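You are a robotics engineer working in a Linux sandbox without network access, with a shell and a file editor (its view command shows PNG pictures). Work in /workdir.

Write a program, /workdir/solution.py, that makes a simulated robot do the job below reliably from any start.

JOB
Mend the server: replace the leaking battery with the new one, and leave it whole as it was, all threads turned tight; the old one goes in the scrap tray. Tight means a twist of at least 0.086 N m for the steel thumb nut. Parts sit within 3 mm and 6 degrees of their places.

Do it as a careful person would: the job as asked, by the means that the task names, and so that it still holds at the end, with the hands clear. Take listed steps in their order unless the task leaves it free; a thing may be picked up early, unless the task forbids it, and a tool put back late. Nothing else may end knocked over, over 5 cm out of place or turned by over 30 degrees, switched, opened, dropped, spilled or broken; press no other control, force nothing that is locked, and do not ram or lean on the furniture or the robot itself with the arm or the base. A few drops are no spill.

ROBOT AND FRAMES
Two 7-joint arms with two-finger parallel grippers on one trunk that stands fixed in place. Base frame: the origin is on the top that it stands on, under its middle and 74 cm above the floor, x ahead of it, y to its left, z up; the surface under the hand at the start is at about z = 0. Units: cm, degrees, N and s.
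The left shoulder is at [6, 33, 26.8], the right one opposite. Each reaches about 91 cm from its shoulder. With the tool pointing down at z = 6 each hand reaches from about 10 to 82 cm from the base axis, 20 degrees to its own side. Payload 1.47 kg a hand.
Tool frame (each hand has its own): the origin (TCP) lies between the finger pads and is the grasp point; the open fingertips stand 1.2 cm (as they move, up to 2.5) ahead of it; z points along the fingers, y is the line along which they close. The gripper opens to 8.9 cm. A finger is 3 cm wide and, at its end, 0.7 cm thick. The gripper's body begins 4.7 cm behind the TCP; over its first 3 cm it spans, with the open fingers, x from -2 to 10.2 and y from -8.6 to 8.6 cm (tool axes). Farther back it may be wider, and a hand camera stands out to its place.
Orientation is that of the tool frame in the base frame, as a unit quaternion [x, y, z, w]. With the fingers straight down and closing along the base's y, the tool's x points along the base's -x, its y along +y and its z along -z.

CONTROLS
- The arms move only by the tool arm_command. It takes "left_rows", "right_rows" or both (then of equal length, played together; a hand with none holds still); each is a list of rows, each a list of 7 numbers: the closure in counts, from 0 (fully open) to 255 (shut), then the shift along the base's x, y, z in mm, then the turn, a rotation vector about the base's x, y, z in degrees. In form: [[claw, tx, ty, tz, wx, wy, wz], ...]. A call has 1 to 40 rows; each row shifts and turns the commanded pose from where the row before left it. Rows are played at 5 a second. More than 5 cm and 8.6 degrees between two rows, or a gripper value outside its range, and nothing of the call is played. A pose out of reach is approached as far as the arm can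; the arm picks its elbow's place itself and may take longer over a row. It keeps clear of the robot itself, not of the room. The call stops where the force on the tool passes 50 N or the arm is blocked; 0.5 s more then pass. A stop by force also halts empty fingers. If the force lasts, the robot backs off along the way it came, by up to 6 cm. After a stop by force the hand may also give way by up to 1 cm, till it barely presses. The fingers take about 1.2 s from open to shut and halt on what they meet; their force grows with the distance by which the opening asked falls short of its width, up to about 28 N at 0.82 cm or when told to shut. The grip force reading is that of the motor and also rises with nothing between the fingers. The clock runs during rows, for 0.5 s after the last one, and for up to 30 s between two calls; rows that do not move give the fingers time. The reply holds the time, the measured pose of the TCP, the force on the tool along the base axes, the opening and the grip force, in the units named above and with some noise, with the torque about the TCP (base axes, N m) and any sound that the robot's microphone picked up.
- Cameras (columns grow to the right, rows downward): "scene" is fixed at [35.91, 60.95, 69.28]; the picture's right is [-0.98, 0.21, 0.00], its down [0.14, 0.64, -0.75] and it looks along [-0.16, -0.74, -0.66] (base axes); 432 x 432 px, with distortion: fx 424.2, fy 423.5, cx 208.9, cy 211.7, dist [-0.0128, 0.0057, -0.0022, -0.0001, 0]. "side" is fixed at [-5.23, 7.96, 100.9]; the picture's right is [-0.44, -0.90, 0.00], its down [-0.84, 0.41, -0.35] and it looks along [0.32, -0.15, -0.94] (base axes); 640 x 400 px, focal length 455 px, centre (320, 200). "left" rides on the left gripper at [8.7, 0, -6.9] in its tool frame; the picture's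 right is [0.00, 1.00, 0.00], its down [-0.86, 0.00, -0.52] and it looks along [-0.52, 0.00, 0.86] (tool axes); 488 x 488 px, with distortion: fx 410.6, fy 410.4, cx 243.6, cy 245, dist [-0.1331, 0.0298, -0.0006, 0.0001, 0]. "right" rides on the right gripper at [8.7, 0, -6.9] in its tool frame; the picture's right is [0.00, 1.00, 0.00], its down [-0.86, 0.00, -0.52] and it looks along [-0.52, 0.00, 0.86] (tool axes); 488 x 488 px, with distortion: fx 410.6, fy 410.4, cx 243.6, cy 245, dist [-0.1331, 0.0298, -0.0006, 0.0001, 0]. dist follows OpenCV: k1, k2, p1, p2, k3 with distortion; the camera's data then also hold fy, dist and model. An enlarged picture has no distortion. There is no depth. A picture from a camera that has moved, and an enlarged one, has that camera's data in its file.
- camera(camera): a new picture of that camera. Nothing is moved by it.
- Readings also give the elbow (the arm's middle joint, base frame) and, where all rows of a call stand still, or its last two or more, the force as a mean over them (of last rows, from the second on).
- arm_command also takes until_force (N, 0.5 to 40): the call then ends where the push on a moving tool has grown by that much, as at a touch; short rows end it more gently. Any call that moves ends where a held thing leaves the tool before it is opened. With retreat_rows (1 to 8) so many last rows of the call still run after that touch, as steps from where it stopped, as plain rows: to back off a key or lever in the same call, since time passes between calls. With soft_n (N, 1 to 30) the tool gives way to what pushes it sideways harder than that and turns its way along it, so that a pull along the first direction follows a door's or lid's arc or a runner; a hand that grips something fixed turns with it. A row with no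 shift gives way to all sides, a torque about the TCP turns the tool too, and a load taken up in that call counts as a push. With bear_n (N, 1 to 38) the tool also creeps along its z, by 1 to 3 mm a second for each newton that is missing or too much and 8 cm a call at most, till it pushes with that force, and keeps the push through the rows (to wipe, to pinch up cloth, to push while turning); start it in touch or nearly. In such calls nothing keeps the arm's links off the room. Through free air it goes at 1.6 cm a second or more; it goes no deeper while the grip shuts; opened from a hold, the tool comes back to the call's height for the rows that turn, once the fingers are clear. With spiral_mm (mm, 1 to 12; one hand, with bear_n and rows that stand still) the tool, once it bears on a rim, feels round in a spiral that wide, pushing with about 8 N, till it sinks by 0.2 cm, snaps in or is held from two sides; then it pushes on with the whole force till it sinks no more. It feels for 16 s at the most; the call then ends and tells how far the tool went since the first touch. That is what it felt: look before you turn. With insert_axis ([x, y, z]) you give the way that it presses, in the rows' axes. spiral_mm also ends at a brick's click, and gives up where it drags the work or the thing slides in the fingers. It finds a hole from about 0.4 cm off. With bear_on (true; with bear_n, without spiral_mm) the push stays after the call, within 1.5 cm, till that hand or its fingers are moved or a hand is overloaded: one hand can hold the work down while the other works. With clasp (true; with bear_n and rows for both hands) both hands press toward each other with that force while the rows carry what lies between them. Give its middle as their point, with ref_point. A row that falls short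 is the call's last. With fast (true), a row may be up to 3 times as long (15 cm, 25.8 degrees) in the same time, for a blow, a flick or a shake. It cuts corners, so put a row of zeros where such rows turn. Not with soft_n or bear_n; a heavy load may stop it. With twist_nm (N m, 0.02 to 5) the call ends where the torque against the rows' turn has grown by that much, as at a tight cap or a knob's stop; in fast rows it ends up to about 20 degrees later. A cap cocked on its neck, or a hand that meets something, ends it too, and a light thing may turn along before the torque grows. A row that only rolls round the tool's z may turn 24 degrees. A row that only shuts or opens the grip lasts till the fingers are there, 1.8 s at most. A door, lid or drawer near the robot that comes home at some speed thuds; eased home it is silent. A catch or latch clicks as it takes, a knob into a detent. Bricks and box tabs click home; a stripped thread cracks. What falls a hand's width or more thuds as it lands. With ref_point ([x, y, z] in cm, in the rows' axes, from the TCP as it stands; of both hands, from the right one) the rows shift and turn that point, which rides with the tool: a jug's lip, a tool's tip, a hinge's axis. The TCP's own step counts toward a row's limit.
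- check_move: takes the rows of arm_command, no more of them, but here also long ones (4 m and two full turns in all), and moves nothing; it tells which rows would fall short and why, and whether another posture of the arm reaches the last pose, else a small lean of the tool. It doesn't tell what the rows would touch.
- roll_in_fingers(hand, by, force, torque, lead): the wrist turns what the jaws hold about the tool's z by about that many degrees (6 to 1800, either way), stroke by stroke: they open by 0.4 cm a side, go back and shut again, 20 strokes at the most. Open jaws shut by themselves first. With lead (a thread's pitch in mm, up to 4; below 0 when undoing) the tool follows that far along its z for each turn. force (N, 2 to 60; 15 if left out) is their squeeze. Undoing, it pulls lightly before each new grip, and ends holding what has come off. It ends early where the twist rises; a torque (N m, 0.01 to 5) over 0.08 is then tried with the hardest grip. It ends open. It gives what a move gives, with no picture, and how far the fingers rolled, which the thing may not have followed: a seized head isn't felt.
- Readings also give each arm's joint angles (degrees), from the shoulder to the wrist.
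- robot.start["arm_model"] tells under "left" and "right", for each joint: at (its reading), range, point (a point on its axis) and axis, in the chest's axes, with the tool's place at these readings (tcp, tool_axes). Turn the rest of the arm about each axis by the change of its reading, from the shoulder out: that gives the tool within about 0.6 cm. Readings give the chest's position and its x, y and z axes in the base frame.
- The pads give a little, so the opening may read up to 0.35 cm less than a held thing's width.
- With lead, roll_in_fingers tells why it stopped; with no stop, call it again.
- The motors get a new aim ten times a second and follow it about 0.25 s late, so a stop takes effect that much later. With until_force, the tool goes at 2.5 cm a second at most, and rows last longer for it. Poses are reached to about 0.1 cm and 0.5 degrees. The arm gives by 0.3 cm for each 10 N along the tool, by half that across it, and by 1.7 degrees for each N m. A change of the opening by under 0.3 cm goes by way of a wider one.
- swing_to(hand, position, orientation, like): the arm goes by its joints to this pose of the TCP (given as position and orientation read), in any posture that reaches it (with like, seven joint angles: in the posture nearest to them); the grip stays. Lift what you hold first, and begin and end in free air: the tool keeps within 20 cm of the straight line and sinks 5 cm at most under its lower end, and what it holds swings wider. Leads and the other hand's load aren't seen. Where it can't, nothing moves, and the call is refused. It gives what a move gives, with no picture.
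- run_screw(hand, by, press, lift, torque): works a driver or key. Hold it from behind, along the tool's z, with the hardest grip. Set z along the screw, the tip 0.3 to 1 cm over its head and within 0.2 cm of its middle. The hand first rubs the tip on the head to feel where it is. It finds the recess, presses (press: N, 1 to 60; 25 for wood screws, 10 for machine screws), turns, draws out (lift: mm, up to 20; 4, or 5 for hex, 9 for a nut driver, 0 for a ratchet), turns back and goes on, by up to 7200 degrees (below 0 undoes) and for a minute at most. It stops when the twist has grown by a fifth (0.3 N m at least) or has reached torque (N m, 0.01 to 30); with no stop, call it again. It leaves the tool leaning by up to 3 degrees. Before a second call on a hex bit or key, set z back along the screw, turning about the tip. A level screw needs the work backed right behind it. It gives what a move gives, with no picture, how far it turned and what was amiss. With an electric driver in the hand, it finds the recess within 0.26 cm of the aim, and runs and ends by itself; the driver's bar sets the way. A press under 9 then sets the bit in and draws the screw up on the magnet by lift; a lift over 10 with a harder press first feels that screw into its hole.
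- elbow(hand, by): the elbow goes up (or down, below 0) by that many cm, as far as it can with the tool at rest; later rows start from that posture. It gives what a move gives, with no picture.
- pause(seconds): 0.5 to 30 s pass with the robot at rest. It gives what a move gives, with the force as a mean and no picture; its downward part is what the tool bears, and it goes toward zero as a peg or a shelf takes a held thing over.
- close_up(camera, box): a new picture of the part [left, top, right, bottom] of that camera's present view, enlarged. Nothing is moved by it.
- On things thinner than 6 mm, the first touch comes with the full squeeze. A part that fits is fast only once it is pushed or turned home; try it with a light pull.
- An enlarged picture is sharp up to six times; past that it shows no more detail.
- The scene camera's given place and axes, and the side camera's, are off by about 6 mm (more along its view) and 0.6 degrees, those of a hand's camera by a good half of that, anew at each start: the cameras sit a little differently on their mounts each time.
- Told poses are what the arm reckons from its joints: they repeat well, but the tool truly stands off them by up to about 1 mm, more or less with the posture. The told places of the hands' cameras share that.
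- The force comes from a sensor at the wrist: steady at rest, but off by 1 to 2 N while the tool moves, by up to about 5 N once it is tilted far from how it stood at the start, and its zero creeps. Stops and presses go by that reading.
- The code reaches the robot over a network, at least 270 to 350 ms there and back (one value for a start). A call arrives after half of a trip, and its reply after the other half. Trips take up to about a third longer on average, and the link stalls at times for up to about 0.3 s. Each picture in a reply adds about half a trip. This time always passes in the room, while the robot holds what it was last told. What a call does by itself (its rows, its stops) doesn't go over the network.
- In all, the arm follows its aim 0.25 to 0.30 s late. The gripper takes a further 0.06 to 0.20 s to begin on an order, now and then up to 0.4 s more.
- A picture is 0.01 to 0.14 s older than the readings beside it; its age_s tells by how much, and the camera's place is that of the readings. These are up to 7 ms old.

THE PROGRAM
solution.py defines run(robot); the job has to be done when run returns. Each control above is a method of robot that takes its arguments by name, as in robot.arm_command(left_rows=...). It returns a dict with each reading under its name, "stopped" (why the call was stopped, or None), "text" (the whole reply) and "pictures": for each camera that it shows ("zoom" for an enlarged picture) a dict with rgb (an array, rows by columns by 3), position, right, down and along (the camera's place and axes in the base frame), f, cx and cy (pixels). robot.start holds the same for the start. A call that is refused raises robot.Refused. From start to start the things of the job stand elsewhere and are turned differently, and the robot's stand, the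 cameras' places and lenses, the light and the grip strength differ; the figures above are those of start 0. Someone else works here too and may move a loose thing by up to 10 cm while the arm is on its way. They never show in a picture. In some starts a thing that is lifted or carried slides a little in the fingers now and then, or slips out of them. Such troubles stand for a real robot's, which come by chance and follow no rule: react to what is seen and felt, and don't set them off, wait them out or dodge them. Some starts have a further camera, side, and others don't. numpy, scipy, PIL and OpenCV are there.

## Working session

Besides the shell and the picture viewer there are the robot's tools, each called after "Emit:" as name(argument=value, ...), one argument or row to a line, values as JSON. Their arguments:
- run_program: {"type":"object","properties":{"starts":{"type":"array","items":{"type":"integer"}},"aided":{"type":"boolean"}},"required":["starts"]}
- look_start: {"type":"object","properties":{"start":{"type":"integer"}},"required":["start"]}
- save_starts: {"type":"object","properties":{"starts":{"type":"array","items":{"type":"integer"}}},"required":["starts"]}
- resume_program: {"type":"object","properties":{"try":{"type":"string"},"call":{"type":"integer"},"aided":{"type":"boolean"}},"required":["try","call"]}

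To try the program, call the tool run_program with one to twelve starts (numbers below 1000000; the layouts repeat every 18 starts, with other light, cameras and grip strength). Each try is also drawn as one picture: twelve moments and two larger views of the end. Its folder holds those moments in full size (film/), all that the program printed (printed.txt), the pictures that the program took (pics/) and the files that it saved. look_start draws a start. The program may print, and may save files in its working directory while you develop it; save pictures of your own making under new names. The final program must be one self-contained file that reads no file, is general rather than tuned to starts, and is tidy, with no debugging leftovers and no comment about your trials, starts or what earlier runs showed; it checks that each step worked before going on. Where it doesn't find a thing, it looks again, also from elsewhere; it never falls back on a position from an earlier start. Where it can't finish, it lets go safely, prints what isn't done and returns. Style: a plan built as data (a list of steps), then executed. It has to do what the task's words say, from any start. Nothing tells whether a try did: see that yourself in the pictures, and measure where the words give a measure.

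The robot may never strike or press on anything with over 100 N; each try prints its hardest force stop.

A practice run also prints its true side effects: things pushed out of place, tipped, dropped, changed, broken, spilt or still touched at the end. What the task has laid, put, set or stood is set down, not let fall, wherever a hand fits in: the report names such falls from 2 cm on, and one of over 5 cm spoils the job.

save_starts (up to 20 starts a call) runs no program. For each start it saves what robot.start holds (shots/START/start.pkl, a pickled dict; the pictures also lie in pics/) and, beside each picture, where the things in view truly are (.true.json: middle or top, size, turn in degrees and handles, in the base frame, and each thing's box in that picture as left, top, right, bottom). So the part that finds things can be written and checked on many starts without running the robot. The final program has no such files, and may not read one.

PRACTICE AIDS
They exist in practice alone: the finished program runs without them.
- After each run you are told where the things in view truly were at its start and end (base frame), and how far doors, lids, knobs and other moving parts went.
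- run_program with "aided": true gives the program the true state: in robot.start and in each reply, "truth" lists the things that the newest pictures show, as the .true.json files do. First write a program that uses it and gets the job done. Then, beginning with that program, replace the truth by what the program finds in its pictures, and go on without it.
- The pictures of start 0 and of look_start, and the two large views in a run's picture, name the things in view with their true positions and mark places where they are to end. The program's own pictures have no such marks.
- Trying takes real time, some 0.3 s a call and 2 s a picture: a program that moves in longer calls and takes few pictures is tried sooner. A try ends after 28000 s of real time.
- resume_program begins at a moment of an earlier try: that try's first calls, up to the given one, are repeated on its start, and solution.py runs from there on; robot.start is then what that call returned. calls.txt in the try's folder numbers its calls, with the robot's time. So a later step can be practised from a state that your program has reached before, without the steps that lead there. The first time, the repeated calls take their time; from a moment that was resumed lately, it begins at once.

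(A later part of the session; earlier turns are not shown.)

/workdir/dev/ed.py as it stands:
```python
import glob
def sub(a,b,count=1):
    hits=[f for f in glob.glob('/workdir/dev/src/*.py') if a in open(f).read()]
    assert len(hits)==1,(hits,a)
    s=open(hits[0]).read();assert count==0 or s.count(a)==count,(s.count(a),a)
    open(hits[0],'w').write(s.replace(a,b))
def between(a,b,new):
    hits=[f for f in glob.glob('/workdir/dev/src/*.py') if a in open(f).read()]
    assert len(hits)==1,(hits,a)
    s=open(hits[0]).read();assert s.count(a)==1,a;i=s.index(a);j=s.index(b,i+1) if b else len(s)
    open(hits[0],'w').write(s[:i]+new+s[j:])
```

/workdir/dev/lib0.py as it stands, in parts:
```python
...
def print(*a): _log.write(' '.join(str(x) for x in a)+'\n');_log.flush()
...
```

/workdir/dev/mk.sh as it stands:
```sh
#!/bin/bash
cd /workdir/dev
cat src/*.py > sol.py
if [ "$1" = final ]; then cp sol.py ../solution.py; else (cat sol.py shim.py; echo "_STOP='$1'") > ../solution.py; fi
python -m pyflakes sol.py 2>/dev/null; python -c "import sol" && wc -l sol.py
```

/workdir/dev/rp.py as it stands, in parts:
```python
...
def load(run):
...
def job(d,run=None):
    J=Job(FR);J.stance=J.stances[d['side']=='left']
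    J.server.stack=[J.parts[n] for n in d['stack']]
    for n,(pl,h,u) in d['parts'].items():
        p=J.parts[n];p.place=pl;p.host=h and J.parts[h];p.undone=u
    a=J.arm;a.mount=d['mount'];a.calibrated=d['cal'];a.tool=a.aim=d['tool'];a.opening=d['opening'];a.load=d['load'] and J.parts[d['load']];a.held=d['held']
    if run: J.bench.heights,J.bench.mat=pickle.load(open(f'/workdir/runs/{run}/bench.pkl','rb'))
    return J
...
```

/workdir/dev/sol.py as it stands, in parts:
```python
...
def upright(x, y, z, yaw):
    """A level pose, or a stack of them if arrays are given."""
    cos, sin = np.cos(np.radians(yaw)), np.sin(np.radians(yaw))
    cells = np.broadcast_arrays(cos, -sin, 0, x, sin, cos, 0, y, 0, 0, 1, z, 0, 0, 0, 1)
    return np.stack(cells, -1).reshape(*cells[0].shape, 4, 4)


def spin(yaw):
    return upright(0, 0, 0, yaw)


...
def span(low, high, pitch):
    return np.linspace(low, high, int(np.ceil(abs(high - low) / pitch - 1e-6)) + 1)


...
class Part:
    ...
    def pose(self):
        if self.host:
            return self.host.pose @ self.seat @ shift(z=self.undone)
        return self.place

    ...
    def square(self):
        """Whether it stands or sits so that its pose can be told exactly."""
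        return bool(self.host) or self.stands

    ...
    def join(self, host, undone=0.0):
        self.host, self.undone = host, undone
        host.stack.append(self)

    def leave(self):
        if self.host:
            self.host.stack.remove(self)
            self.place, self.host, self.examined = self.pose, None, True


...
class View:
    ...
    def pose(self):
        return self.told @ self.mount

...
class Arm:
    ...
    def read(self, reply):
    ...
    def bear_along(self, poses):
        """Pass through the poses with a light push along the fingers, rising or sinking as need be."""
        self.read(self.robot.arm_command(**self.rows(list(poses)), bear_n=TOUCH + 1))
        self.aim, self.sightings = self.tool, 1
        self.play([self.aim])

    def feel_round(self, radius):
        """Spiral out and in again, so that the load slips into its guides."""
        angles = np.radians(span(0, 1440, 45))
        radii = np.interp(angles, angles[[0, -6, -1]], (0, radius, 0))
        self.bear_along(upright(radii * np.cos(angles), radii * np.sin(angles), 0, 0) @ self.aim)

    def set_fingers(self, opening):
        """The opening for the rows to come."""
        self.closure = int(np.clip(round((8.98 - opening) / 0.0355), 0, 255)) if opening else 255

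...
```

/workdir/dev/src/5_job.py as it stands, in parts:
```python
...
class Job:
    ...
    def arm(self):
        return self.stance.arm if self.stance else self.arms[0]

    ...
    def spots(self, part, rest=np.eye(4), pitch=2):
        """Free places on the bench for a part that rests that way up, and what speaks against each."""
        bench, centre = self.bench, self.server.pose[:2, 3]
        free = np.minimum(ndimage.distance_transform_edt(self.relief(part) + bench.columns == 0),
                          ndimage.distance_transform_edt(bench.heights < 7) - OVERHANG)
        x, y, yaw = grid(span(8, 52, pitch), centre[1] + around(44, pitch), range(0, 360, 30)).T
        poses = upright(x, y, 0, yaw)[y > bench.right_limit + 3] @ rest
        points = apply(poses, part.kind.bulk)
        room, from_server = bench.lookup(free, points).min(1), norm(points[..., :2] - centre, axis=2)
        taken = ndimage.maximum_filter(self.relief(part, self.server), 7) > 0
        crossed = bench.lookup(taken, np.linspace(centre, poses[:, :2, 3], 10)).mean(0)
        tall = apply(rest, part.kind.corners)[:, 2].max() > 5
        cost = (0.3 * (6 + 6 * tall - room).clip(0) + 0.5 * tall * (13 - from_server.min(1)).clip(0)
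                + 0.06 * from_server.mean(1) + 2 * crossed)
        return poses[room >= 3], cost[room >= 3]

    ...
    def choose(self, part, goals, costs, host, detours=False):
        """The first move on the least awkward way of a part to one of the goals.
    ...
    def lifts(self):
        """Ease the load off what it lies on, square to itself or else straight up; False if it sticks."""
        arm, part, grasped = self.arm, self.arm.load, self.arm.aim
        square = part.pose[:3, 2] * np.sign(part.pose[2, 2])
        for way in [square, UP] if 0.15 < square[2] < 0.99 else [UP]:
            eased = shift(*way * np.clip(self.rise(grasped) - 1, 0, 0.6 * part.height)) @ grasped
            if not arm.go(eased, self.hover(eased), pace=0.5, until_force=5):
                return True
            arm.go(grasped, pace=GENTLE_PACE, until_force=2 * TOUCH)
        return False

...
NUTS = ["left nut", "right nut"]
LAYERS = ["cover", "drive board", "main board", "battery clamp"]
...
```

```bash
cd /workdir/dev; python - <<'E'
from ed import *
sub('0.15 < square[2] < 0.99','0.6 < square[2] < 0.99')
between('    def feel_round(self, radius):','    def set_fingers(','''    def feel_round(self, radius):
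        """Spiral out and in again, turning a little to and fro, so that the load slips into its guides."""
        angles = np.radians(span(0, 1440, 45))
        radii = np.interp(angles, angles[[0, -6, -1]], (0, radius, 0))
        self.bear_along(upright(radii * np.cos(angles), radii * np.sin(angles), 0, 0) @ self.aim
                        @ spin(7 * radius * np.sin(0.625 * angles)))

''')
between('        cost = (0.3 * (6 + 6 * tall','        return poses[room','''        lanes = np.concatenate([np.linspace(centre, end.pose[:2, 3], 12) for end in (self.tray, self.spare)])
        from_lanes = norm(poses[:, None, :2, 3] - lanes, axis=2).min(1)
        cost = (0.3 * (6 + 6 * tall - room).clip(0) + 0.25 * (1 + tall) * (14 - from_server.min(1)).clip(0)
                + 0.15 * (9 - from_lanes).clip(0) + 0.06 * from_server.mean(1) + 2 * crossed)
''')
E
./mk.sh ""; cat t14.py | head -50; cat src/3b_locate.py
```

```text
2038 sol.py
from rp import *
A=pickle.load(open('drops.pkl','rb'))
def zview(z,d,k):
    im=cv2.imdecode(z['rgb'],1);n=int(488/k);s=n/488
    v=View(dict(z,rgb=cv2.resize(im,(n,n),interpolation=cv2.INTER_AREA),f=z['f']*s,cx=(z['cx']+.5)*s-.5,cy=(z['cy']+.5)*s-.5),d['mount']);return v
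def setup(i):
    c=A[i];d=c['far'][0];J=job(d,c['run']);part=J.parts[c['name']];J.arm.load=None
    return c,J,part,[p.body for p in J.standing(part)],J.bench.places[ndimage.minimum_filter(J.bench.heights,3)<3]
def one(i):
    c,J,part,others,places=setup(i);t=time.time();out=[];pose=part.pose;T=c['truth']
    K=[float(a[2:]) for a in sys.argv if a[:2]=='-z']
    far=[view(x,False) for x in c['far']];close=[zview(z,d,K[0]) for z,d in zip(c['zoom'],c['close'])] if K and c['zoom'] else [view(x,False) for x in c['close']]
    for vs,r in ((far,max(17,norm(part.middle[:2]-T[1][:2])+2)),(close,3))[:1+(len(close)>1 and '-2' in sys.argv)]:
        cen=(pose@part.kind.middle)[:2,3]
        if r==3 and norm(cen-T[1][:2])>2: cen=np.array(T[1][:2])
        S=Search(vs,part.kind,others);pose,sh=S.run(places[norm(places-cen,axis=1)<r],[pose] if r<5 else [J.server.pose@part.seat@shift(z=THREAD_LENGTH*part.kind.round)]+[match(vs,part,g,1.2)[0] for g in sightings(vs,part,cen,r)[:2]])
        e=norm((pose@shift(z=MID[c['name']]))[:3,3]-T[1]);tl=np.degrees(np.arccos(pose[2,2].clip(-1,1)))
        good=e<.3 and abs(tl-T[3])<10 if r==3 else e<1.2
        out.append('err %.2f tilt %.0f/%d share %.2f score %.2f %s'%(e,tl,T[3],sh,S.scores(pose[None],1)[0],'' if good else 'BAD'))
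    return '%d %s %s %.0fs'%(i,c['name'][-5:],' | '.join(out),time.time()-t),pose
if __name__=='__main__':
    import multiprocessing as mp
    cv2.setNumThreads(0)
    ids=[int(a) for a in sys.argv[1:] if a[0]!='-'] or [i for i in range(len(A)) if ('nut' in A[i]['name'])==('-n' in sys.argv)]
    R=pickle.load(open('loc.pkl','rb'))
    with mp.Pool(2) as p:
        for i,(s,pose) in zip(ids,p.imap(one,ids)):
            R[i]=pose
            if 'BAD' in s or '-q' not in sys.argv: print(s,flush=True)
    pickle.dump(R,open('loc.pkl','wb'))
class Search:
    """The search for a fallen thing that may lie any way up, among other (pose, prisms) pairs.

    Many poses climb toward more evidence by random steps; the best few are then fitted.
    """

    def __init__(self, views, kind, others):
        self.views, self.kind, self.others = views, kind, others
        self.random = np.random.default_rng(int(views[-1].rgb.sum()))
        self.edges = self.random.permutation(np.concatenate([prism.edges for prism in kind.prisms]))[:200]
        self.charts = {}

    def chart(self, view, colour, blur):
        """A view's grain, or where it has more of a colour than there is round about; both blurred."""
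        if (view, colour, blur) not in self.charts:
            if colour:
                chart, window = view.colour(colour), int(view.focal[0] * self.kind.size[0] / 10)
                chart = (chart - cv2.blur(chart, (window, window)).clip(0.4)) * view.clear
            else:
                chart = view.grain * view.clear[..., None] * np.hypot(1, blur / 2)
            self.charts[view, colour, blur] = cv2.GaussianBlur(chart.astype(np.float32), (0, 0), blur)
        return self.charts[view, colour, blur]

    def support(self, view, poses, points, along, blur):
        """For each pose, how well a view's grain runs in these directions at these points."""
        pixels = view.project(apply(poses, points))
        x, y = np.moveaxis(view.project(apply(poses, points + 0.1 * along)) - pixels, -1, 0)
        grain = sample(self.chart(view, None, blur), pixels)
        return (grain[..., 0] * (y * y - x * x) - grain[..., 1] * 2 * x * y) / (x * x + y * y + 1e-9)

    def evidence(self, view, poses, blur):
        """How well a view bears out each pose, by outlines and colours, and by the ribs of a nut.

        A nut's steel mirrors the bench, so that it has its own colour only where it faces up.
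        """
        points, along, *normals, weights = np.split(self.edges, (3, 6, 9, 12), axis=1)
        eyes = apply(inv(poses), [view.pose[:3, 3]])[:, 0]
        turning = np.not_equal(*(eyes @ normal.T > (points * normal).sum(1) for normal in normals))
        support = turning * self.support(view, poses, points, along, blur)
        score = np.ravel(support @ weights / (turning @ weights + 0.1 * weights.sum()))
        sizes = [np.sqrt(norm(skin[:, 3:], axis=1).sum()) for _, skin in self.kind.skins]
        for (colour, skin), size in zip(self.kind.skins, sizes):
            areas = (eyes @ skin[:, 3:].T).clip(0) / norm(eyes, axis=1)[:, None]
            seen = sample(self.chart(view, colour, blur), view.project(apply(poses, skin[:, :3])))
            if self.kind.round:
                seen *= poses[:, 2, :3] @ skin[:, 3:].T > 0.7 * norm(skin[:, 3:], axis=1)
                seen += RIBS * (skin[:, 5] == 0) * self.support(view, poses, skin[:, :3], UP, blur)
            score += 3 * (areas * seen).sum(1) / size / sum(sizes)
        return score

    def scores(self, poses, blur):
        """The evidence for each pose in the views that show its place, if there is room for it."""
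        middles = (poses @ self.kind.middle)[:, :3, 3]
        total, looks = np.zeros(len(poses)), 1.0
        for view in self.views:
            shown = view.shows(middles + UP * self.kind.size[2] / 2, self.others)
            for batch in np.array_split(np.flatnonzero(shown), shown.sum() // 500 + 1):
                total[batch] += self.evidence(view, poses[batch], blur)
            looks = looks + shown
        return total / looks * (inside(self.others, middles) < 0.15 * self.kind.size.min() - 0.5 * self.kind.round)

    def resting(self, poses):
        """One for poses at which the thing just touches something, less where it floats or sinks in."""
        points = apply(poses, np.concatenate([prism.edges[:, :3] for prism in self.kind.prisms]))
        depth = np.maximum(-points[..., 2], inside(self.others, points).clip(None, 0.2)).max(1)
        return 1 / (1 + (depth / 0.3).clip(-2, 2) ** 2)

    def seeds(self, places, count=8000):
        """Poses to start from, over those of the places where the thing's colour shows."""
        kind, random = self.kind, self.random
        points = np.concatenate([np.c_[places, np.full(len(places), z)] for z in span(0.8, 11.8, 1)])
        if kind.round:
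            depth = inside(self.others, points)
            points = points[(depth < 0) & ((points[:, 2] < 1) | (inside(self.others, points - 1.3 * UP) > 0))]
            points = np.repeat(points, 8, axis=0) + random.uniform(-0.5, 0.5, (8 * len(points), 3))
        shown = np.array([view.shows(points, self.others) for view in self.views])
        hits = [sample(self.chart(view, kind.skins[0][0], 4) + 0.4, view.project(points)) for view in self.views]
        if kind.round:
            hits = [hit.clip(0) + 2 * sample(cv2.blur(norm(view.grain, axis=2), (21, 21)), view.project(points))
                    for hit, view in zip(hits, self.views)]
        odds = ((shown * hits).sum(0).clip(0) / (shown.sum(0) + 1)) ** 4 + 1e-9
        poses = upright(*random.choice(points, count, p=odds / odds.sum()).T, random.uniform(0, 360, count))
        poses[::2, :3, :3] = Rotation.random(count // 2, random_state=random).as_matrix()
        poses[:, :3, :3] = poses[:, :3, :3] @ random.choice(kind.rests, count)[:, :3, :3]
        return poses @ inv(kind.middle)

    def best(self, poses, count, blur):
        """The best of the poses that are unlike each other."""
        kept, scale = np.zeros((0, 4, 4)), (0, 0, 1, 1) if self.kind.round else (3, 3, 3, 1)
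        for pose in poses[np.argsort(-self.scores(poses, blur))]:
            if len(kept) < count and (np.abs((kept - pose) * scale).max((1, 2)) > 1).all():
                kept = np.r_[kept, [pose]]
        return kept

    def climb(self, poses, stride, blur):
        """Move each pose by the best of some random steps."""
        kind, shape = self.kind, (1500 // len(poses), len(poses), 6)
        steps = self.random.normal(0, stride, shape) * (self.random.random(shape) < 0.5)
        steps[0] = 0
        turns = steps[..., 3:] * 2.5 / np.sqrt(kind.size @ kind.size - kind.size ** 2)
        moves = upright(*np.moveaxis(steps, -1, 0)[:3], 0)
        moves[..., :3, :3] = Rotation.from_rotvec(turns.reshape(-1, 3)).as_matrix().reshape(*shape[:2], 3, 3)
        trials = poses @ kind.middle @ moves @ inv(kind.middle)
        scores = self.scores(trials.reshape(-1, 4, 4), blur).reshape(shape[:2])
        return trials[scores.argmax(0), range(len(poses))]

    def run(self, places, guesses=()):
        """The thing's pose, and the share of its outlines that agrees."""
        kind = self.kind
        flips = np.array([kind.middle @ np.diag([x, y, x * y, 1]) @ inv(kind.middle)
                          for x in (1, -1) for y in (1, -1)])
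        poses, stride = self.seeds(places), 0.4 * np.sqrt(kind.size[0])
        for count, blur, variants in ((60, 4, 1), (24, 2.5, 1), (4, 1.5, 4)):
            poses = np.concatenate(self.best(np.array([*poses, *guesses]), count, blur)[:, None] @ flips[:variants])
            for _ in range(4):
                poses, stride = self.climb(poses, stride, blur), 0.82 * stride
        found = [fit(self.views, kind.prisms, pose, ANY_WAY, self.others, kind.middle)
                 for pose in [*self.best(poses, 6, 1), *guesses]]
        poses, shares = map(np.array, zip(*found))
        self.found = found
        return found[(self.scores(poses, 1) * np.sqrt(shares) * self.resting(poses)).argmax()]
```

```bash
cd /workdir/dev; python - <<'E'
from ed import *
sub("        self.found = found\n","")
E
./mk.sh "" ; cat > t29.py <<'E'
from rp import *
import glob,multiprocessing as mp
def one(r):
    D=load(r);d=[d for d in D.values() if d['cal'] and all(d['parts'][n][0] is not None for n in('server','scrap tray','new battery'))][0]
    J=job(d,r);J.bench.heights,J.bench.mat=pickle.load(open(f'../runs/{r}/bench0.pkl','rb'));o=[]
    for n in NUTS+LAYERS:
        p=J.parts[n];c=J.choose(p,*J.spots(p),None)
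        if not c.stance: o.append(n+' NONE');continue
        J.stance=c.stance;c.stance.arm.calibrated=True;p.leave();p.place=c.goal
        o.append('%s%d %.1f d%.0f'%(c.stance.arm.side[0],c.stance.flip,c.cost,norm(c.goal[:2,3]-J.server.pose[:2,3])))
    return '%2d '%(int(r.split('start')[1])%18)+' | '.join(o)
if __name__=='__main__':
    cv2.setNumThreads(0);seen={}
    for r in sorted(x for a in ('021','026','027','028','032') for x in glob.glob(f'../runs/{a}_*')):
        if 'unscrew' in open(r+'/log.txt').read(): seen[int(r.split('start')[-1])%18]=r.split('/')[-1]
    with mp.Pool(2) as p:
        for s in p.imap(one,[seen[k] for k in sorted(seen)]): print(s)
E
python t29.py
```

```text
2037 sol.py
 0 l0 0.9 d15 | l0 1.3 d17 | l0 2.6 d30 | l0 2.4 d17 | l0 2.5 d23 | l0 2.4 d16
 1 l0 0.9 d15 | l0 1.0 d15 | l0 2.7 d37 | l0 1.6 d26 | l0 1.8 d22 | l0 2.5 d38
 2 l0 1.7 d16 | l0 1.3 d18 | l0 3.5 d29 | l0 2.6 d20 | l0 2.6 d31 | l0 3.3 d38
 3 l0 0.9 d15 | l0 0.9 d15 | l0 2.7 d20 | l0 1.2 d18 | l0 1.6 d22 | l0 2.4 d29
 4 l0 0.9 d15 | l0 1.6 d16 | l0 2.5 d34 | l0 1.6 d22 | l0 3.0 d25 | l0 3.0 d43
 5 r0 2.4 d16 | l0 4.6 d28 | l1 5.7 d33 | l1 4.8 d28 | r0 5.5 d19 | l1 6.2 d18
 6 l0 1.2 d16 | l0 1.6 d21 | l0 3.5 d22 | l0 2.2 d25 | l0 2.7 d30 | l0 2.5 d28
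 7 l0 1.0 d16 | l0 1.4 d17 | l0 3.2 d26 | l0 2.5 d29 | l0 3.1 d47 | l0 3.4 d44
 8 l0 0.9 d15 | l0 2.0 d16 | l0 3.5 d29 | l0 2.1 d17 | r0 4.4 d41 | r0 3.2 d21
 9 l0 1.5 d16 | l0 1.4 d18 | l0 3.4 d29 | l0 2.4 d30 | l0 3.4 d43 | l0 2.4 d24
10 l0 1.0 d16 | l0 1.1 d15 | l0 2.7 d35 | l0 2.6 d26 | r0 2.9 d27 | r0 2.6 d32
11 r1 4.5 d15 | r1 4.1 d16 | r1 5.3 d32 | r1 4.3 d22 | r1 5.2 d25 | r1 5.2 d32
12 r0 2.4 d15 | l0 3.1 d16 | l0 2.8 d32 | l0 2.4 d23 | l0 3.8 d22 | l0 4.2 d40
13 l0 0.9 d15 | l0 1.0 d16 | l0 3.4 d21 | l0 1.8 d20 | l0 2.2 d23 | l0 2.3 d24
14 r0 1.2 d15 | r0 1.2 d15 | l0 5.3 d27 | l0 2.4 d23 | l0 3.2 d46 | l0 2.7 d29
15 l0 0.9 d15 | l0 1.3 d16 | l0 3.2 d32 | l0 3.0 d20 | r1 6.0 d34 | l0 3.5 d21
16 l0 0.9 d15 | l0 0.9 d15 | l0 2.7 d31 | l0 1.9 d24 | l0 2.8 d23 | l0 3.0 d15
17 r0 1.9 d16 | r0 1.4 d16 | r0 3.5 d47 | r0 2.0 d27 | r0 2.8 d16 | r0 3.1 d17
```

```bash
cd /workdir/dev; python - <<'E'
from ed import *
sub('''                + 0.15 * (9 - from_lanes).clip(0) + 0.06 * from_server.mean(1) + 2 * crossed)''','''                + 0.15 * (8 - from_lanes).clip(0) + (from_server.mean(1) / 22) ** 2 + 2 * crossed)''')
E
./mk.sh ""; python t29.py | sed 's/ [0-9]\.[0-9] / /g'
```

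```text
2037 sol.py
 0 l0 d15 | l0 d17 | l0 d30 | l0 d17 | l0 d23 | l0 d16
 1 l0 d15 | l0 d15 | l0 d26 | l0 d22 | l0 d32 | r0 d11
 2 l0 d16 | l0 d16 | l0 d26 | l0 d20 | l0 d31 | l0 d22
 3 l0 d15 | l0 d15 | l0 d20 | l0 d18 | l0 d22 | l0 d26
 4 l0 d15 | l0 d16 | l0 d34 | l0 d22 | l0 d25 | l0 d13
 5 r0 d16 | l0 d21 | l1 d33 | l1 d28 | r0 d19 | l1 d32
 6 l0 d16 | l0 d18 | l0 d22 | l0 d25 | l0 d26 | l0 d27
 7 l0 d16 | l0 d15 | l0 d26 | l0 d29 | r0 d11 | r0 d16
 8 l0 d15 | l0 d16 | l0 d28 | l0 d17 | r0 d22 | r0 d10
 9 l0 d16 | l0 d16 | l0 d29 | l0 d28 | r0 d21 | l0 d24
10 l0 d16 | l0 d15 | l0 d31 | l0 d22 | r0 d27 | r0 d33
11 r1 d15 | r1 d16 | r1 d32 | r1 d22 | r1 d25 | r1 d29
12 r0 d15 | l0 d16 | l0 d29 | l0 d24 | l0 d18 | l0 d15
13 l0 d15 | l0 d16 | l0 d21 | l0 d20 | l0 d23 | l0 d24
14 r0 d15 | r0 d15 | l0 d25 | l0 d23 | r0 d11 | r0 d9
15 l0 d15 | l0 d16 | l0 d32 | l0 d20 | r1 d29 | l0 d21
16 l0 d15 | l0 d15 | l0 d31 | l0 d21 | l0 d23 | l0 d15
17 r0 d16 | r0 d16 | r0 d27 | r0 d15 | r0 d15 | r0 d18
```

```bash
cd /workdir/dev; sed -i 's|(from_server.mean(1) / 22) \*\* 2|(from_server.mean(1) / 25) ** 2|' src/5_job.py; ./mk.sh ""; cp -r src old/src_037
```

```text
2037 sol.py
```

Emit:
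run_program(
  starts=[100,101,102,104,105,106,107,110,112,113,115,116],
  aided=true,
)

```text
start 100: the program ran to its end; ended at 1623 s after 894 calls; force stops 0; side effects: none; picture: runs/037_start100/film.png
truly, at the start (base frame, cm): server base middle [34.4, -20.3, 4.4], turned -11.0 degrees; new battery middle [28.4, -9.9, 1.0], turned 117.0 degrees; server cover middle [34.4, -20.3, 5.7], turned -11.0 degrees; steel thumb nut middle [29.0, -19.3, 8.5], turned -11.0 degrees; steel thumb nut middle [39.8, -21.3, 8.5], turned -11.0 degrees; scrap tray top [24.8, -36.0, 0.3], turned -21.0 degrees; server leaflet middle [56.5, -16.8, 13.3], turned -94.0 degrees; scrap tray middle [24.8, -36.0, 1.5], turned -21.0 degrees; box file middle [64.5, -70.0, 18.0], turned -90.0 degrees
truly, at the end (base frame, cm): server base middle [34.8, -20.0, 4.4], turned -15.0 degrees; new battery middle [34.8, -20.0, 2.0], turned -15.0 degrees; main board middle [34.8, -20.0, 4.9], turned -15.0 degrees; server cover middle [34.8, -20.0, 5.7], turned -15.0 degrees; steel thumb nut middle [29.5, -18.6, 8.5], turned -179.0 degrees; steel thumb nut middle [40.1, -21.4, 8.5], turned 35.0 degrees; leaking battery middle [24.8, -36.3, 1.4], turned -21.0 degrees; scrap tray top [24.8, -36.0, 0.3], turned -21.0 degrees; server leaflet middle [56.5, -16.8, 13.3], turned -94.0 degrees
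The server is mended.
setbacks: ['#191 the right nut slipped out of the fingers', '#699 the right nut slipped out of the fingers'] cpu 72 wall 1956

start 101: the program ran to its end; ended at 1670 s after 846 calls; force stops 0; side effects: none; picture: runs/037_start101/film.png
truly, at the start (base frame, cm): server base middle [21.6, -36.3, 4.4], turned -95.0 degrees; new battery middle [9.9, -50.8, 1.0], turned 177.0 degrees; main board middle [21.6, -36.3, 4.9], turned -95.0 degrees; server cover middle [21.6, -36.3, 5.7], turned -95.0 degrees; steel thumb nut middle [22.1, -30.8, 8.5], turned -95.0 degrees; steel thumb nut middle [21.0, -41.8, 8.5], turned -95.0 degrees; scrap tray top [28.7, -56.6, 0.3], turned 9.0 degrees; coffee mug middle [47.0, 7.0, 4.8], turned 168.0 degrees; scrap tray middle [28.7, -56.6, 1.5], turned 9.0 degrees; pen pot middle [71.5, 8.0, 4.9], turned -90.0 degrees
truly, at the end (base frame, cm): server base middle [21.3, -36.2, 4.4], turned -102.0 degrees; new battery middle [21.3, -36.2, 2.0], turned -101.0 degrees; main board middle [21.3, -36.2, 4.9], turned -101.0 degrees; server cover middle [21.3, -36.2, 5.7], turned -101.0 degrees; steel thumb nut middle [22.4, -30.8, 8.5], turned 14.0 degrees; steel thumb nut middle [20.2, -41.6, 8.5], turned 104.0 degrees; leaking battery middle [28.7, -56.6, 1.4], turned -171.0 degrees; scrap tray top [28.7, -56.6, 0.3], turned 9.0 degrees; coffee mug middle [47.0, 7.0, 4.8], turned 168.0 degrees
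The server is mended.
setbacks: ['#362 the leaking battery is not where it was', '#628 the right hand has no room to turn the left nut', '#633 the right hand has no room to turn the left nut'] cpu 52 wall 2022

start 102: the program ran to its end; ended at 1487 s after 775 calls; force stops 0; side effects: none; picture: runs/037_start102/film.png
truly, at the start (base frame, cm): server base middle [12.3, -12.7, 4.4], turned -58.0 degrees; new battery middle [30.4, -22.6, 1.0], turned 76.0 degrees; server cover middle [12.3, -12.7, 5.7], turned -58.0 degrees; steel thumb nut middle [9.5, -8.0, 8.5], turned -58.0 degrees; steel thumb nut middle [15.2, -17.4, 8.5], turned -58.0 degrees; scrap tray top [23.3, -38.4, 0.3], turned -14.0 degrees; server leaflet middle [52.7, -17.2, 13.3], turned -107.0 degrees; box file middle [64.5, -70.0, 18.0], turned -90.0 degrees; scrap tray middle [23.3, -38.4, 1.5], turned -14.0 degrees
truly, at the end (base frame, cm): server base middle [12.1, -12.8, 4.4], turned -59.0 degrees; new battery middle [12.1, -12.8, 2.0], turned -59.0 degrees; server cover middle [12.2, -12.8, 5.7], turned -59.0 degrees; steel thumb nut middle [9.3, -8.1, 8.5], turned 151.0 degrees; steel thumb nut middle [15.0, -17.5, 8.5], turned 158.0 degrees; leaking battery middle [23.3, -38.6, 1.4], turned -134.0 degrees; scrap tray top [23.3, -38.4, 0.3], turned -14.0 degrees; server leaflet middle [52.7, -17.2, 13.3], turned -107.0 degrees; coffee mug middle [47.1, 27.0, 4.8], turned 168.0 degrees
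The server is mended.
setbacks: ['#412 the fingers missed the battery clamp', '#417 the battery clamp is not where it was'] cpu 36 wall 1800

start 104: the program ran to its end; ended at 2779 s after 1396 calls; force stops 0; side effects: none; picture: runs/037_start104/film.png
truly, at the start (base frame, cm): server base middle [24.8, 15.7, 4.4], turned -86.0 degrees; new battery middle [34.3, -1.2, 1.0], turned 92.0 degrees; server cover middle [24.8, 15.7, 5.7], turned -86.0 degrees; steel thumb nut middle [24.5, 21.2, 8.5], turned -86.0 degrees; steel thumb nut middle [25.2, 10.2, 8.5], turned -86.0 degrees; scrap tray top [24.1, -24.8, 0.3], turned -27.0 degrees; server leaflet middle [51.0, 1.6, 13.3], turned -92.0 degrees; coffee mug middle [47.1, 47.0, 4.8], turned 168.0 degrees
truly, at the end (base frame, cm): server base middle [24.8, 15.7, 4.4], turned -87.0 degrees; new battery middle [24.7, 15.8, 2.0], turned -87.0 degrees; server cover middle [24.8, 15.8, 5.7], turned -87.0 degrees; steel thumb nut middle [24.5, 21.2, 8.5], turned 118.0 degrees; steel thumb nut middle [36.0, -28.1, 0.7], turned -70.0 degrees; leaking battery middle [23.6, -24.6, 1.4], turned -27.0 degrees; scrap tray top [23.4, -24.6, 0.3], turned -26.0 degrees; scrap tray middle [23.4, -24.6, 1.5], turned -26.0 degrees; box file middle [64.5, -50.0, 18.0], turned -90.0 degrees; server leaflet middle [51.7, 1.6, 13.3], turned -90.0 degrees
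Stopped: the left arm did not get there. Not done: screw the right nut on tight; take the hands clear.
setbacks: ['#607 the right nut slipped out of the fingers', '#714 the hand met something on its way to the right nut', '#1167 no arm can bring the right nut to its place', '#1193 the left arm did not get there', '#1259 the left arm did not get there', '#1322 the left arm did not get there', '#1370 the hand met something on its way to the right nut', '#1396 the left arm did not get there'] cpu 374 wall 2926

start 105: the program ran to its end; ended at 1342 s after 697 calls; force stops 0; side effects: none; picture: runs/037_start105/film.png
truly, at the start (base frame, cm): server base middle [22.8, -21.6, 4.4], turned -78.0 degrees; new battery middle [21.1, -37.0, 1.0], turned -17.0 degrees; server cover middle [22.8, -21.6, 5.7], turned -78.0 degrees; steel thumb nut middle [21.6, -16.2, 8.5], turned -78.0 degrees; steel thumb nut middle [24.0, -26.9, 8.5], turned -78.0 degrees; server leaflet middle [48.4, -19.3, 13.3], turned -102.0 degrees; coffee mug middle [47.1, 17.0, 4.8], turned 168.0 degrees; pen pot middle [71.5, 18.0, 4.9], turned -90.0 degrees; scrap tray middle [14.9, -51.8, 1.5], turned -28.0 degrees
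truly, at the end (base frame, cm): server base middle [22.3, -21.9, 4.4], turned -78.0 degrees; server cover middle [22.3, -21.9, 5.7], turned -78.0 degrees; steel thumb nut middle [21.2, -16.5, 8.5], turned 140.0 degrees; steel thumb nut middle [23.5, -27.2, 8.5], turned 64.0 degrees; leaking battery middle [14.9, -51.9, 1.4], turned 152.0 degrees; scrap tray top [14.9, -51.8, 0.3], turned -28.0 degrees; coffee mug middle [47.1, 17.0, 4.8], turned 168.0 degrees; server leaflet middle [48.4, -19.3, 13.3], turned -102.0 degrees
The server is mended.
setbacks: [] cpu 25 wall 1652

start 106: the program ran to its end; ended at 1282 s after 661 calls; force stops 0; side effects: none; picture: runs/037_start106/film.png
truly, at the start (base frame, cm): server base middle [16.7, 0.5, 4.4], turned -106.0 degrees; new battery middle [26.4, -10.0, 1.0], turned -95.0 degrees; server cover middle [16.7, 0.5, 5.7], turned -106.0 degrees; steel thumb nut middle [18.2, 5.8, 8.5], turned -106.0 degrees; steel thumb nut middle [15.2, -4.8, 8.5], turned -106.0 degrees; scrap tray top [24.4, -24.3, 0.3], turned -20.0 degrees; server leaflet middle [56.3, -12.2, 13.3], turned -99.0 degrees; scrap tray middle [24.4, -24.3, 1.5], turned -20.0 degrees; box file middle [64.5, -55.0, 18.0], turned -90.0 degrees
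truly, at the end (base frame, cm): server base middle [16.7, 0.1, 4.4], turned -109.0 degrees; new battery middle [16.7, 0.1, 2.0], turned -109.0 degrees; server cover middle [16.7, 0.1, 5.7], turned -109.0 degrees; steel thumb nut middle [18.5, 5.3, 8.5], turned 99.0 degrees; steel thumb nut middle [14.9, -5.1, 8.5], turned 106.0 degrees; leaking battery middle [24.4, -24.6, 1.4], turned -21.0 degrees; scrap tray top [24.4, -24.3, 0.3], turned -20.0 degrees; server leaflet middle [56.3, -12.2, 13.3], turned -99.0 degrees; scrap tray middle [24.4, -24.3, 1.5], turned -20.0 degrees
The server is mended.
setbacks: [] cpu 23 wall 1682

start 107: the program ran to its end; ended at 1325 s after 670 calls; force stops 0; side effects: none; picture: runs/037_start107/film.png
truly, at the start (base frame, cm): server base middle [24.6, 24.0, 4.4], turned -63.0 degrees; new battery middle [30.0, 3.0, 1.0], turned 116.0 degrees; main board middle [24.6, 24.0, 4.9], turned -63.0 degrees; server cover middle [24.6, 24.0, 5.7], turned -63.0 degrees; steel thumb nut middle [22.1, 28.9, 8.5], turned -63.0 degrees; steel thumb nut middle [27.2, 19.1, 8.5], turned -63.0 degrees; scrap tray top [18.2, -14.8, 0.3], turned -36.0 degrees; coffee mug middle [47.0, 57.0, 4.8], turned 168.0 degrees; server leaflet middle [61.4, 19.2, 13.3], turned -93.0 degrees; pen pot middle [71.5, 58.0, 4.9], turned -90.0 degrees; scrap tray middle [18.2, -14.8, 1.5], turned -36.0 degrees
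truly, at the end (base frame, cm): server base middle [24.5, 24.0, 4.4], turned -64.0 degrees; new battery middle [24.5, 24.0, 2.0], turned -63.0 degrees; main board middle [24.5, 24.0, 4.9], turned -63.0 degrees; server cover middle [24.5, 24.1, 5.7], turned -63.0 degrees; steel thumb nut middle [22.0, 28.9, 8.5], turned 30.0 degrees; steel thumb nut middle [26.9, 19.1, 8.5], turned 148.0 degrees; leaking battery middle [18.2, -15.0, 1.4], turned 144.0 degrees; scrap tray top [18.2, -14.8, 0.3], turned -36.0 degrees; scrap tray middle [18.2, -14.8, 1.5], turned -36.0 degrees; server leaflet middle [61.4, 19.2, 13.3], turned -93.0 degrees
The server is mended.
setbacks: [] cpu 25 wall 1706

start 110: the program ran to its end; ended at 1367 s after 726 calls; force stops 0; side effects: none; picture: runs/037_start110/film.png
truly, at the start (base frame, cm): server base middle [17.4, 11.0, 4.4], turned -142.0 degrees; new battery middle [30.2, 9.6, 1.0], turned -100.0 degrees; main board middle [17.4, 11.0, 4.9], turned -142.0 degrees; server cover middle [17.4, 11.0, 5.7], turned -142.0 degrees; steel thumb nut middle [21.8, 14.4, 8.5], turned -142.0 degrees; steel thumb nut middle [13.1, 7.6, 8.5], turned -142.0 degrees; scrap tray top [21.4, -26.1, 0.3], turned 31.0 degrees; server leaflet middle [56.4, -4.8, 13.3], turned -83.0 degrees; coffee mug middle [47.1, 47.0, 4.8], turned 168.0 degrees; scrap tray middle [21.4, -26.1, 1.5], turned 31.0 degrees; pen pot middle [71.5, 48.0, 4.9], turned -90.0 degrees
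truly, at the end (base frame, cm): server base middle [16.8, 11.0, 4.4], turned -138.0 degrees; new battery middle [16.8, 11.0, 2.0], turned -138.0 degrees; main board middle [16.8, 11.0, 4.9], turned -138.0 degrees; drive board middle [16.8, 11.0, 6.8], turned -138.0 degrees; server cover middle [16.8, 10.9, 5.7], turned -138.0 degrees; steel thumb nut middle [20.9, 14.7, 8.5], turned -169.0 degrees; steel thumb nut middle [12.7, 7.3, 8.5], turned 134.0 degrees; leaking battery middle [22.4, -25.5, 1.4], turned -149.0 degrees; scrap tray top [21.4, -26.1, 0.3], turned 31.0 degrees; server leaflet middle [56.4, -4.8, 13.3], turned -83.0 degrees; scrap tray middle [21.4, -26.1, 1.5], turned 31.0 degrees
The server is mended.
setbacks: ['#610 the right nut slipped out of the fingers'] cpu 36 wall 1680

start 112: the program ran to its end; ended at 1448 s after 758 calls; force stops 0; side effects: none; picture: runs/037_start112/film.png
truly, at the start (base frame, cm): server base middle [26.2, -25.9, 4.4], turned -73.0 degrees; new battery middle [9.4, -18.7, 1.0], turned 9.0 degrees; server cover middle [26.2, -25.9, 5.7], turned -73.0 degrees; steel thumb nut middle [24.6, -20.6, 8.5], turned -73.0 degrees; steel thumb nut middle [27.8, -31.1, 8.5], turned -73.0 degrees; server leaflet middle [52.1, -25.6, 13.3], turned -106.0 degrees; coffee mug middle [42.0, 22.0, 4.8], turned 168.0 degrees; box file middle [59.5, -75.0, 18.0], turned -90.0 degrees; scrap tray middle [16.6, -48.8, 1.5], turned -6.0 degrees
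truly, at the end (base frame, cm): server base middle [26.1, -25.2, 4.4], turned -71.0 degrees; new battery middle [26.1, -25.2, 2.0], turned -71.0 degrees; server cover middle [26.1, -25.2, 5.7], turned -71.0 degrees; steel thumb nut middle [24.4, -20.0, 8.5], turned 141.0 degrees; steel thumb nut middle [27.9, -30.4, 8.5], turned 141.0 degrees; leaking battery middle [16.8, -48.7, 1.4], turned -6.0 degrees; scrap tray top [16.6, -48.8, 0.3], turned -6.0 degrees; coffee mug middle [42.0, 22.0, 4.8], turned 168.0 degrees; server leaflet middle [52.1, -25.6, 13.3], turned -106.0 degrees
The server is mended.
setbacks: ['#354 the right arm cannot reach there'] cpu 61 wall 1737

start 113: the program ran to its end; ended at 1747 s after 877 calls; force stops 0; side effects: none; picture: runs/037_start113/film.png
truly, at the start (base frame, cm): server base middle [11.2, 13.3, 4.4], turned -120.0 degrees; new battery middle [16.1, -8.8, 1.0], turned -55.0 degrees; main board middle [11.2, 13.3, 4.9], turned -120.0 degrees; server cover middle [11.2, 13.3, 5.7], turned -120.0 degrees; steel thumb nut middle [14.0, 18.0, 8.5], turned -120.0 degrees; steel thumb nut middle [8.5, 8.5, 8.5], turned -120.0 degrees; scrap tray top [29.5, 15.4, 0.3], turned 135.0 degrees; server leaflet middle [60.9, 3.2, 13.3], turned -89.0 degrees; coffee mug middle [47.0, 52.0, 4.8], turned 168.0 degrees; scrap tray middle [29.5, 15.4, 1.5], turned 135.0 degrees
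truly, at the end (base frame, cm): server base middle [10.2, 13.6, 4.4], turned -121.0 degrees; new battery middle [10.2, 13.6, 2.0], turned -121.0 degrees; main board middle [10.2, 13.6, 4.9], turned -121.0 degrees; server cover middle [10.2, 13.5, 5.7], turned -122.0 degrees; steel thumb nut middle [13.1, 18.3, 8.5], turned 38.0 degrees; steel thumb nut middle [7.4, 8.9, 8.5], turned 148.0 degrees; leaking battery middle [29.4, 15.7, 1.4], turned -46.0 degrees; scrap tray top [29.5, 15.4, 0.3], turned 135.0 degrees; server leaflet middle [60.9, 3.2, 13.3], turned -89.0 degrees; scrap tray middle [29.5, 15.4, 1.5], turned 135.0 degrees
The server is mended.
setbacks: ['#543 the left nut is not where it was'] cpu 36 wall 2161

start 115: the program ran to its end; ended at 1229 s after 624 calls; force stops 0; side effects: none; picture: runs/037_start115/film.png
truly, at the start (base frame, cm): server base middle [27.2, 17.0, 4.4], turned -143.0 degrees; new battery middle [24.7, -2.7, 1.0], turned -42.0 degrees; main board middle [27.2, 17.0, 4.9], turned -143.0 degrees; server cover middle [27.2, 17.0, 5.7], turned -143.0 degrees; steel thumb nut middle [31.5, 20.4, 8.5], turned -143.0 degrees; steel thumb nut middle [22.8, 13.7, 8.5], turned -143.0 degrees; leaking battery middle [27.2, 17.0, 2.0], turned -143.0 degrees; scrap tray top [16.6, -15.8, 0.3], turned 10.0 degrees; server leaflet middle [51.9, 13.0, 13.3], turned -76.0 degrees; coffee mug middle [47.1, 52.0, 4.8], turned 168.0 degrees; pen pot middle [71.5, 53.0, 4.9], turned -90.0 degrees
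truly, at the end (base frame, cm): server base middle [27.0, 17.5, 4.4], turned -143.0 degrees; new battery middle [26.9, 17.6, 2.0], turned -143.0 degrees; main board middle [27.0, 17.5, 4.9], turned -143.0 degrees; server cover middle [27.0, 17.5, 5.7], turned -143.0 degrees; steel thumb nut middle [31.4, 20.8, 8.5], turned 40.0 degrees; steel thumb nut middle [22.6, 14.2, 8.5], turned 67.0 degrees; leaking battery middle [16.7, -15.9, 1.4], turned 10.0 degrees; scrap tray top [16.6, -15.8, 0.3], turned 10.0 degrees; server leaflet middle [51.9, 13.0, 13.3], turned -76.0 degrees; scrap tray middle [16.6, -15.8, 1.5], turned 10.0 degrees
The server is mended.
setbacks: [] cpu 21 wall 1558

start 116: the program ran to its end; ended at 1494 s after 825 calls; force stops 0; side effects: none; picture: runs/037_start116/film.png
truly, at the start (base frame, cm): server base middle [16.7, -7.3, 4.4], turned -168.0 degrees; new battery middle [31.2, -13.3, 1.0], turned 166.0 degrees; main board middle [16.7, -7.3, 4.9], turned -168.0 degrees; server cover middle [16.7, -7.3, 5.7], turned -168.0 degrees; steel thumb nut middle [22.1, -6.2, 8.5], turned -168.0 degrees; steel thumb nut middle [11.3, -8.4, 8.5], turned -168.0 degrees; scrap tray top [28.8, -24.2, 0.3], turned -15.0 degrees; server leaflet middle [52.9, -15.5, 13.3], turned -76.0 degrees; box file middle [64.5, -70.0, 18.0], turned -90.0 degrees; coffee mug middle [47.0, 27.0, 4.8], turned 168.0 degrees; scrap tray middle [28.8, -24.2, 1.5], turned -15.0 degrees
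truly, at the end (base frame, cm): server base middle [15.9, -7.3, 4.4], turned -165.0 degrees; new battery middle [15.8, -7.3, 2.0], turned -165.0 degrees; main board middle [15.9, -7.3, 4.9], turned -165.0 degrees; server cover middle [15.8, -7.3, 5.7], turned -165.0 degrees; steel thumb nut middle [21.2, -5.9, 8.5], turned 120.0 degrees; steel thumb nut middle [10.6, -8.7, 8.5], turned -152.0 degrees; leaking battery middle [29.7, -24.3, 1.4], turned 165.0 degrees; scrap tray top [28.8, -24.2, 0.3], turned -15.0 degrees; server leaflet middle [52.9, -15.5, 13.3], turned -76.0 degrees; scrap tray middle [28.8, -24.2, 1.5], turned -15.0 degrees; coffee mug middle [47.0, 27.0, 4.8], turned 168.0 degrees
The server is mended.
setbacks: ['#465 the drive board slipped out of the fingers', '#606 the server is not where it was', '#680 the server is not where it was'] cpu 38 wall 1809
```

```bash
cd /workdir/dev; grep -n "choose right nut\|= found\|SETBACK\|> drag\|way_out\|= lower\|> grasp\|= drag" ../runs/037_start104/log.txt | sed -n '/slipped/,$p' | grep -v "inf True" | cut -c1-150 | head -70
```

```text
749:!! SETBACK the right nut slipped out of the fingers
802: = found <23.93 29.26 1.36 y-165.5 T178.6> -> None 
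804: = choose right nut -> 103.96 False rightN G2.1 <32.00 31.81 1.30 y-120.0 T180.0> False (12.9s)
812: > grasp right nut G2.1
832: = lower <32.00 31.81 1.30 y-120.0 T180.0> -0.90 -> 0.09 
870: = found <31.96 31.83 1.34 y95.5 T178.9> -> None 
872: = choose right nut -> 78.81 False leftN G2.1 <35.60 -27.50 1.09 y-60.0 T90.0> False (12.2s)
882: > grasp right nut G2.1
886:!! SETBACK the hand met something on its way to the right nut
891: = choose right nut -> 79.19 False leftN G2.1 <35.60 -27.50 1.09 y-60.0 T90.0> False (10.3s)
897: > grasp right nut G2.1
916: = lower <35.60 -27.50 1.09 y-60.0 T90.0> -0.90 -> 1.80 
966: = found <36.60 -30.22 1.37 y19.7 T179.2> -> None 
968: = choose right nut -> 192.95 True leftN G2.1 <36.00 -28.19 1.30 y30.0 T180.0> False (9.0s)
969: > drag right nut
970: = way_out right nut -> [0. 0. 0.] 
971: = drag right nut -> False 
979: > grasp right nut G2.1
997: = lower <36.00 -28.19 1.30 y30.0 T180.0> -0.90 -> 0.05 
1046: = found <36.05 -28.27 1.38 y95.2 T179.3> -> None 
1048: = choose right nut -> 84.32 False leftN G2.1 <36.00 -28.19 1.30 y-60.0 T180.0> False (9.6s)
1056: > grasp right nut G2.1
1074: = lower <36.00 -28.19 1.30 y-60.0 T180.0> -0.90 -> 0.07 
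1118: = found <35.92 -28.18 1.37 y-139.0 T179.3> -> None 
1120: = choose right nut -> 84.39 False leftN G2.1 <36.00 -28.19 1.30 y-60.0 T180.0> False (11.7s)
1127: > grasp right nut G2.1
1144: = lower <36.00 -28.19 1.30 y-60.0 T180.0> -0.90 -> 0.11 
1191: = found <35.92 -28.10 1.39 y-118.8 T178.8> -> None 
1193: = choose right nut -> 84.46 False leftN G2.1 <36.00 -28.19 1.30 y120.0 T180.0> False (12.7s)
1201: > grasp right nut G2.1
1218: = lower <36.00 -28.19 1.30 y120.0 T180.0> -0.90 -> 0.09 
1267: = found <35.92 -28.16 1.35 y-37.4 T178.7> -> None 
1269: = choose right nut -> 84.42 False leftN G2.1 <36.00 -28.19 1.30 y-60.0 T180.0> False (13.6s)
1277: > grasp right nut G2.1
1295: = lower <36.00 -28.19 1.30 y-60.0 T180.0> -0.90 -> 0.07 
1346: = found <35.89 -28.16 1.38 y-121.6 T179.0> -> None 
1348: = choose right nut -> 84.47 False leftN G2.1 <36.00 -28.19 1.30 y120.0 T180.0> False (14.1s)
1356: > grasp right nut G2.1
1374: = lower <36.00 -28.19 1.30 y120.0 T180.0> -0.90 -> 0.07 
1424: = found <35.89 -28.21 1.34 y143.2 T179.1> -> None 
1426: = choose right nut -> 84.46 False leftN G2.1 <36.00 -28.19 1.30 y-60.0 T180.0> False (14.2s)
1434: > grasp right nut G2.1
1450: = lower <36.00 -28.19 1.30 y-60.0 T180.0> -0.90 -> 0.04 
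1500: = found <35.84 -28.12 1.37 y4.7 T178.6> -> None 
1501:!! SETBACK no arm can bring the right nut to its place
1506: = choose right nut -> 85.85 False leftN G2.1 <36.00 -28.19 1.30 y-60.0 T180.0> False (12.6s)
1514: > grasp right nut G2.1
1531: = lower <36.00 -28.19 1.30 y-60.0 T180.0> -0.90 -> 0.11 
1539:!! SETBACK the left arm did not get there
1590: = found <35.98 -28.21 1.39 y-12.0 T176.9> -> None 
1592: = choose right nut -> 86.90 False leftN G2.1 <36.00 -28.19 1.30 y120.0 T180.0> False (14.3s)
1605: > grasp right nut G2.1
1623: = lower <36.00 -28.19 1.30 y120.0 T180.0> -0.90 -> 0.07 
1631:!! SETBACK the left arm did not get there
1673: = found <36.07 -28.17 1.34 y-32.9 T177.0> -> None 
1675: = choose right nut -> 87.13 False leftN G2.1 <36.00 -28.19 1.30 y-60.0 T180.0> False (14.2s)
1685: > grasp right nut G2.1
1702: = lower <36.00 -28.19 1.30 y-60.0 T180.0> -0.90 -> 0.01 
1710:!! SETBACK the left arm did not get there
1751: = found <36.11 -28.25 1.34 y-137.2 T177.0> -> None 
1753: = choose right nut -> 81.83 False leftN G2.1 <35.60 -27.50 1.09 y-60.0 T90.0> False (14.6s)
1763: > grasp right nut G2.1
1767:!! SETBACK the hand met something on its way to the right nut
1772: = choose right nut -> 88.75 False leftN G2.1 <36.00 -28.19 1.30 y120.0 T180.0> False (14.8s)
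1779: > grasp right nut G2.1
1796: = lower <36.00 -28.19 1.30 y120.0 T180.0> -0.90 -> 0.05 
1804:!! SETBACK the left arm did not get there
```

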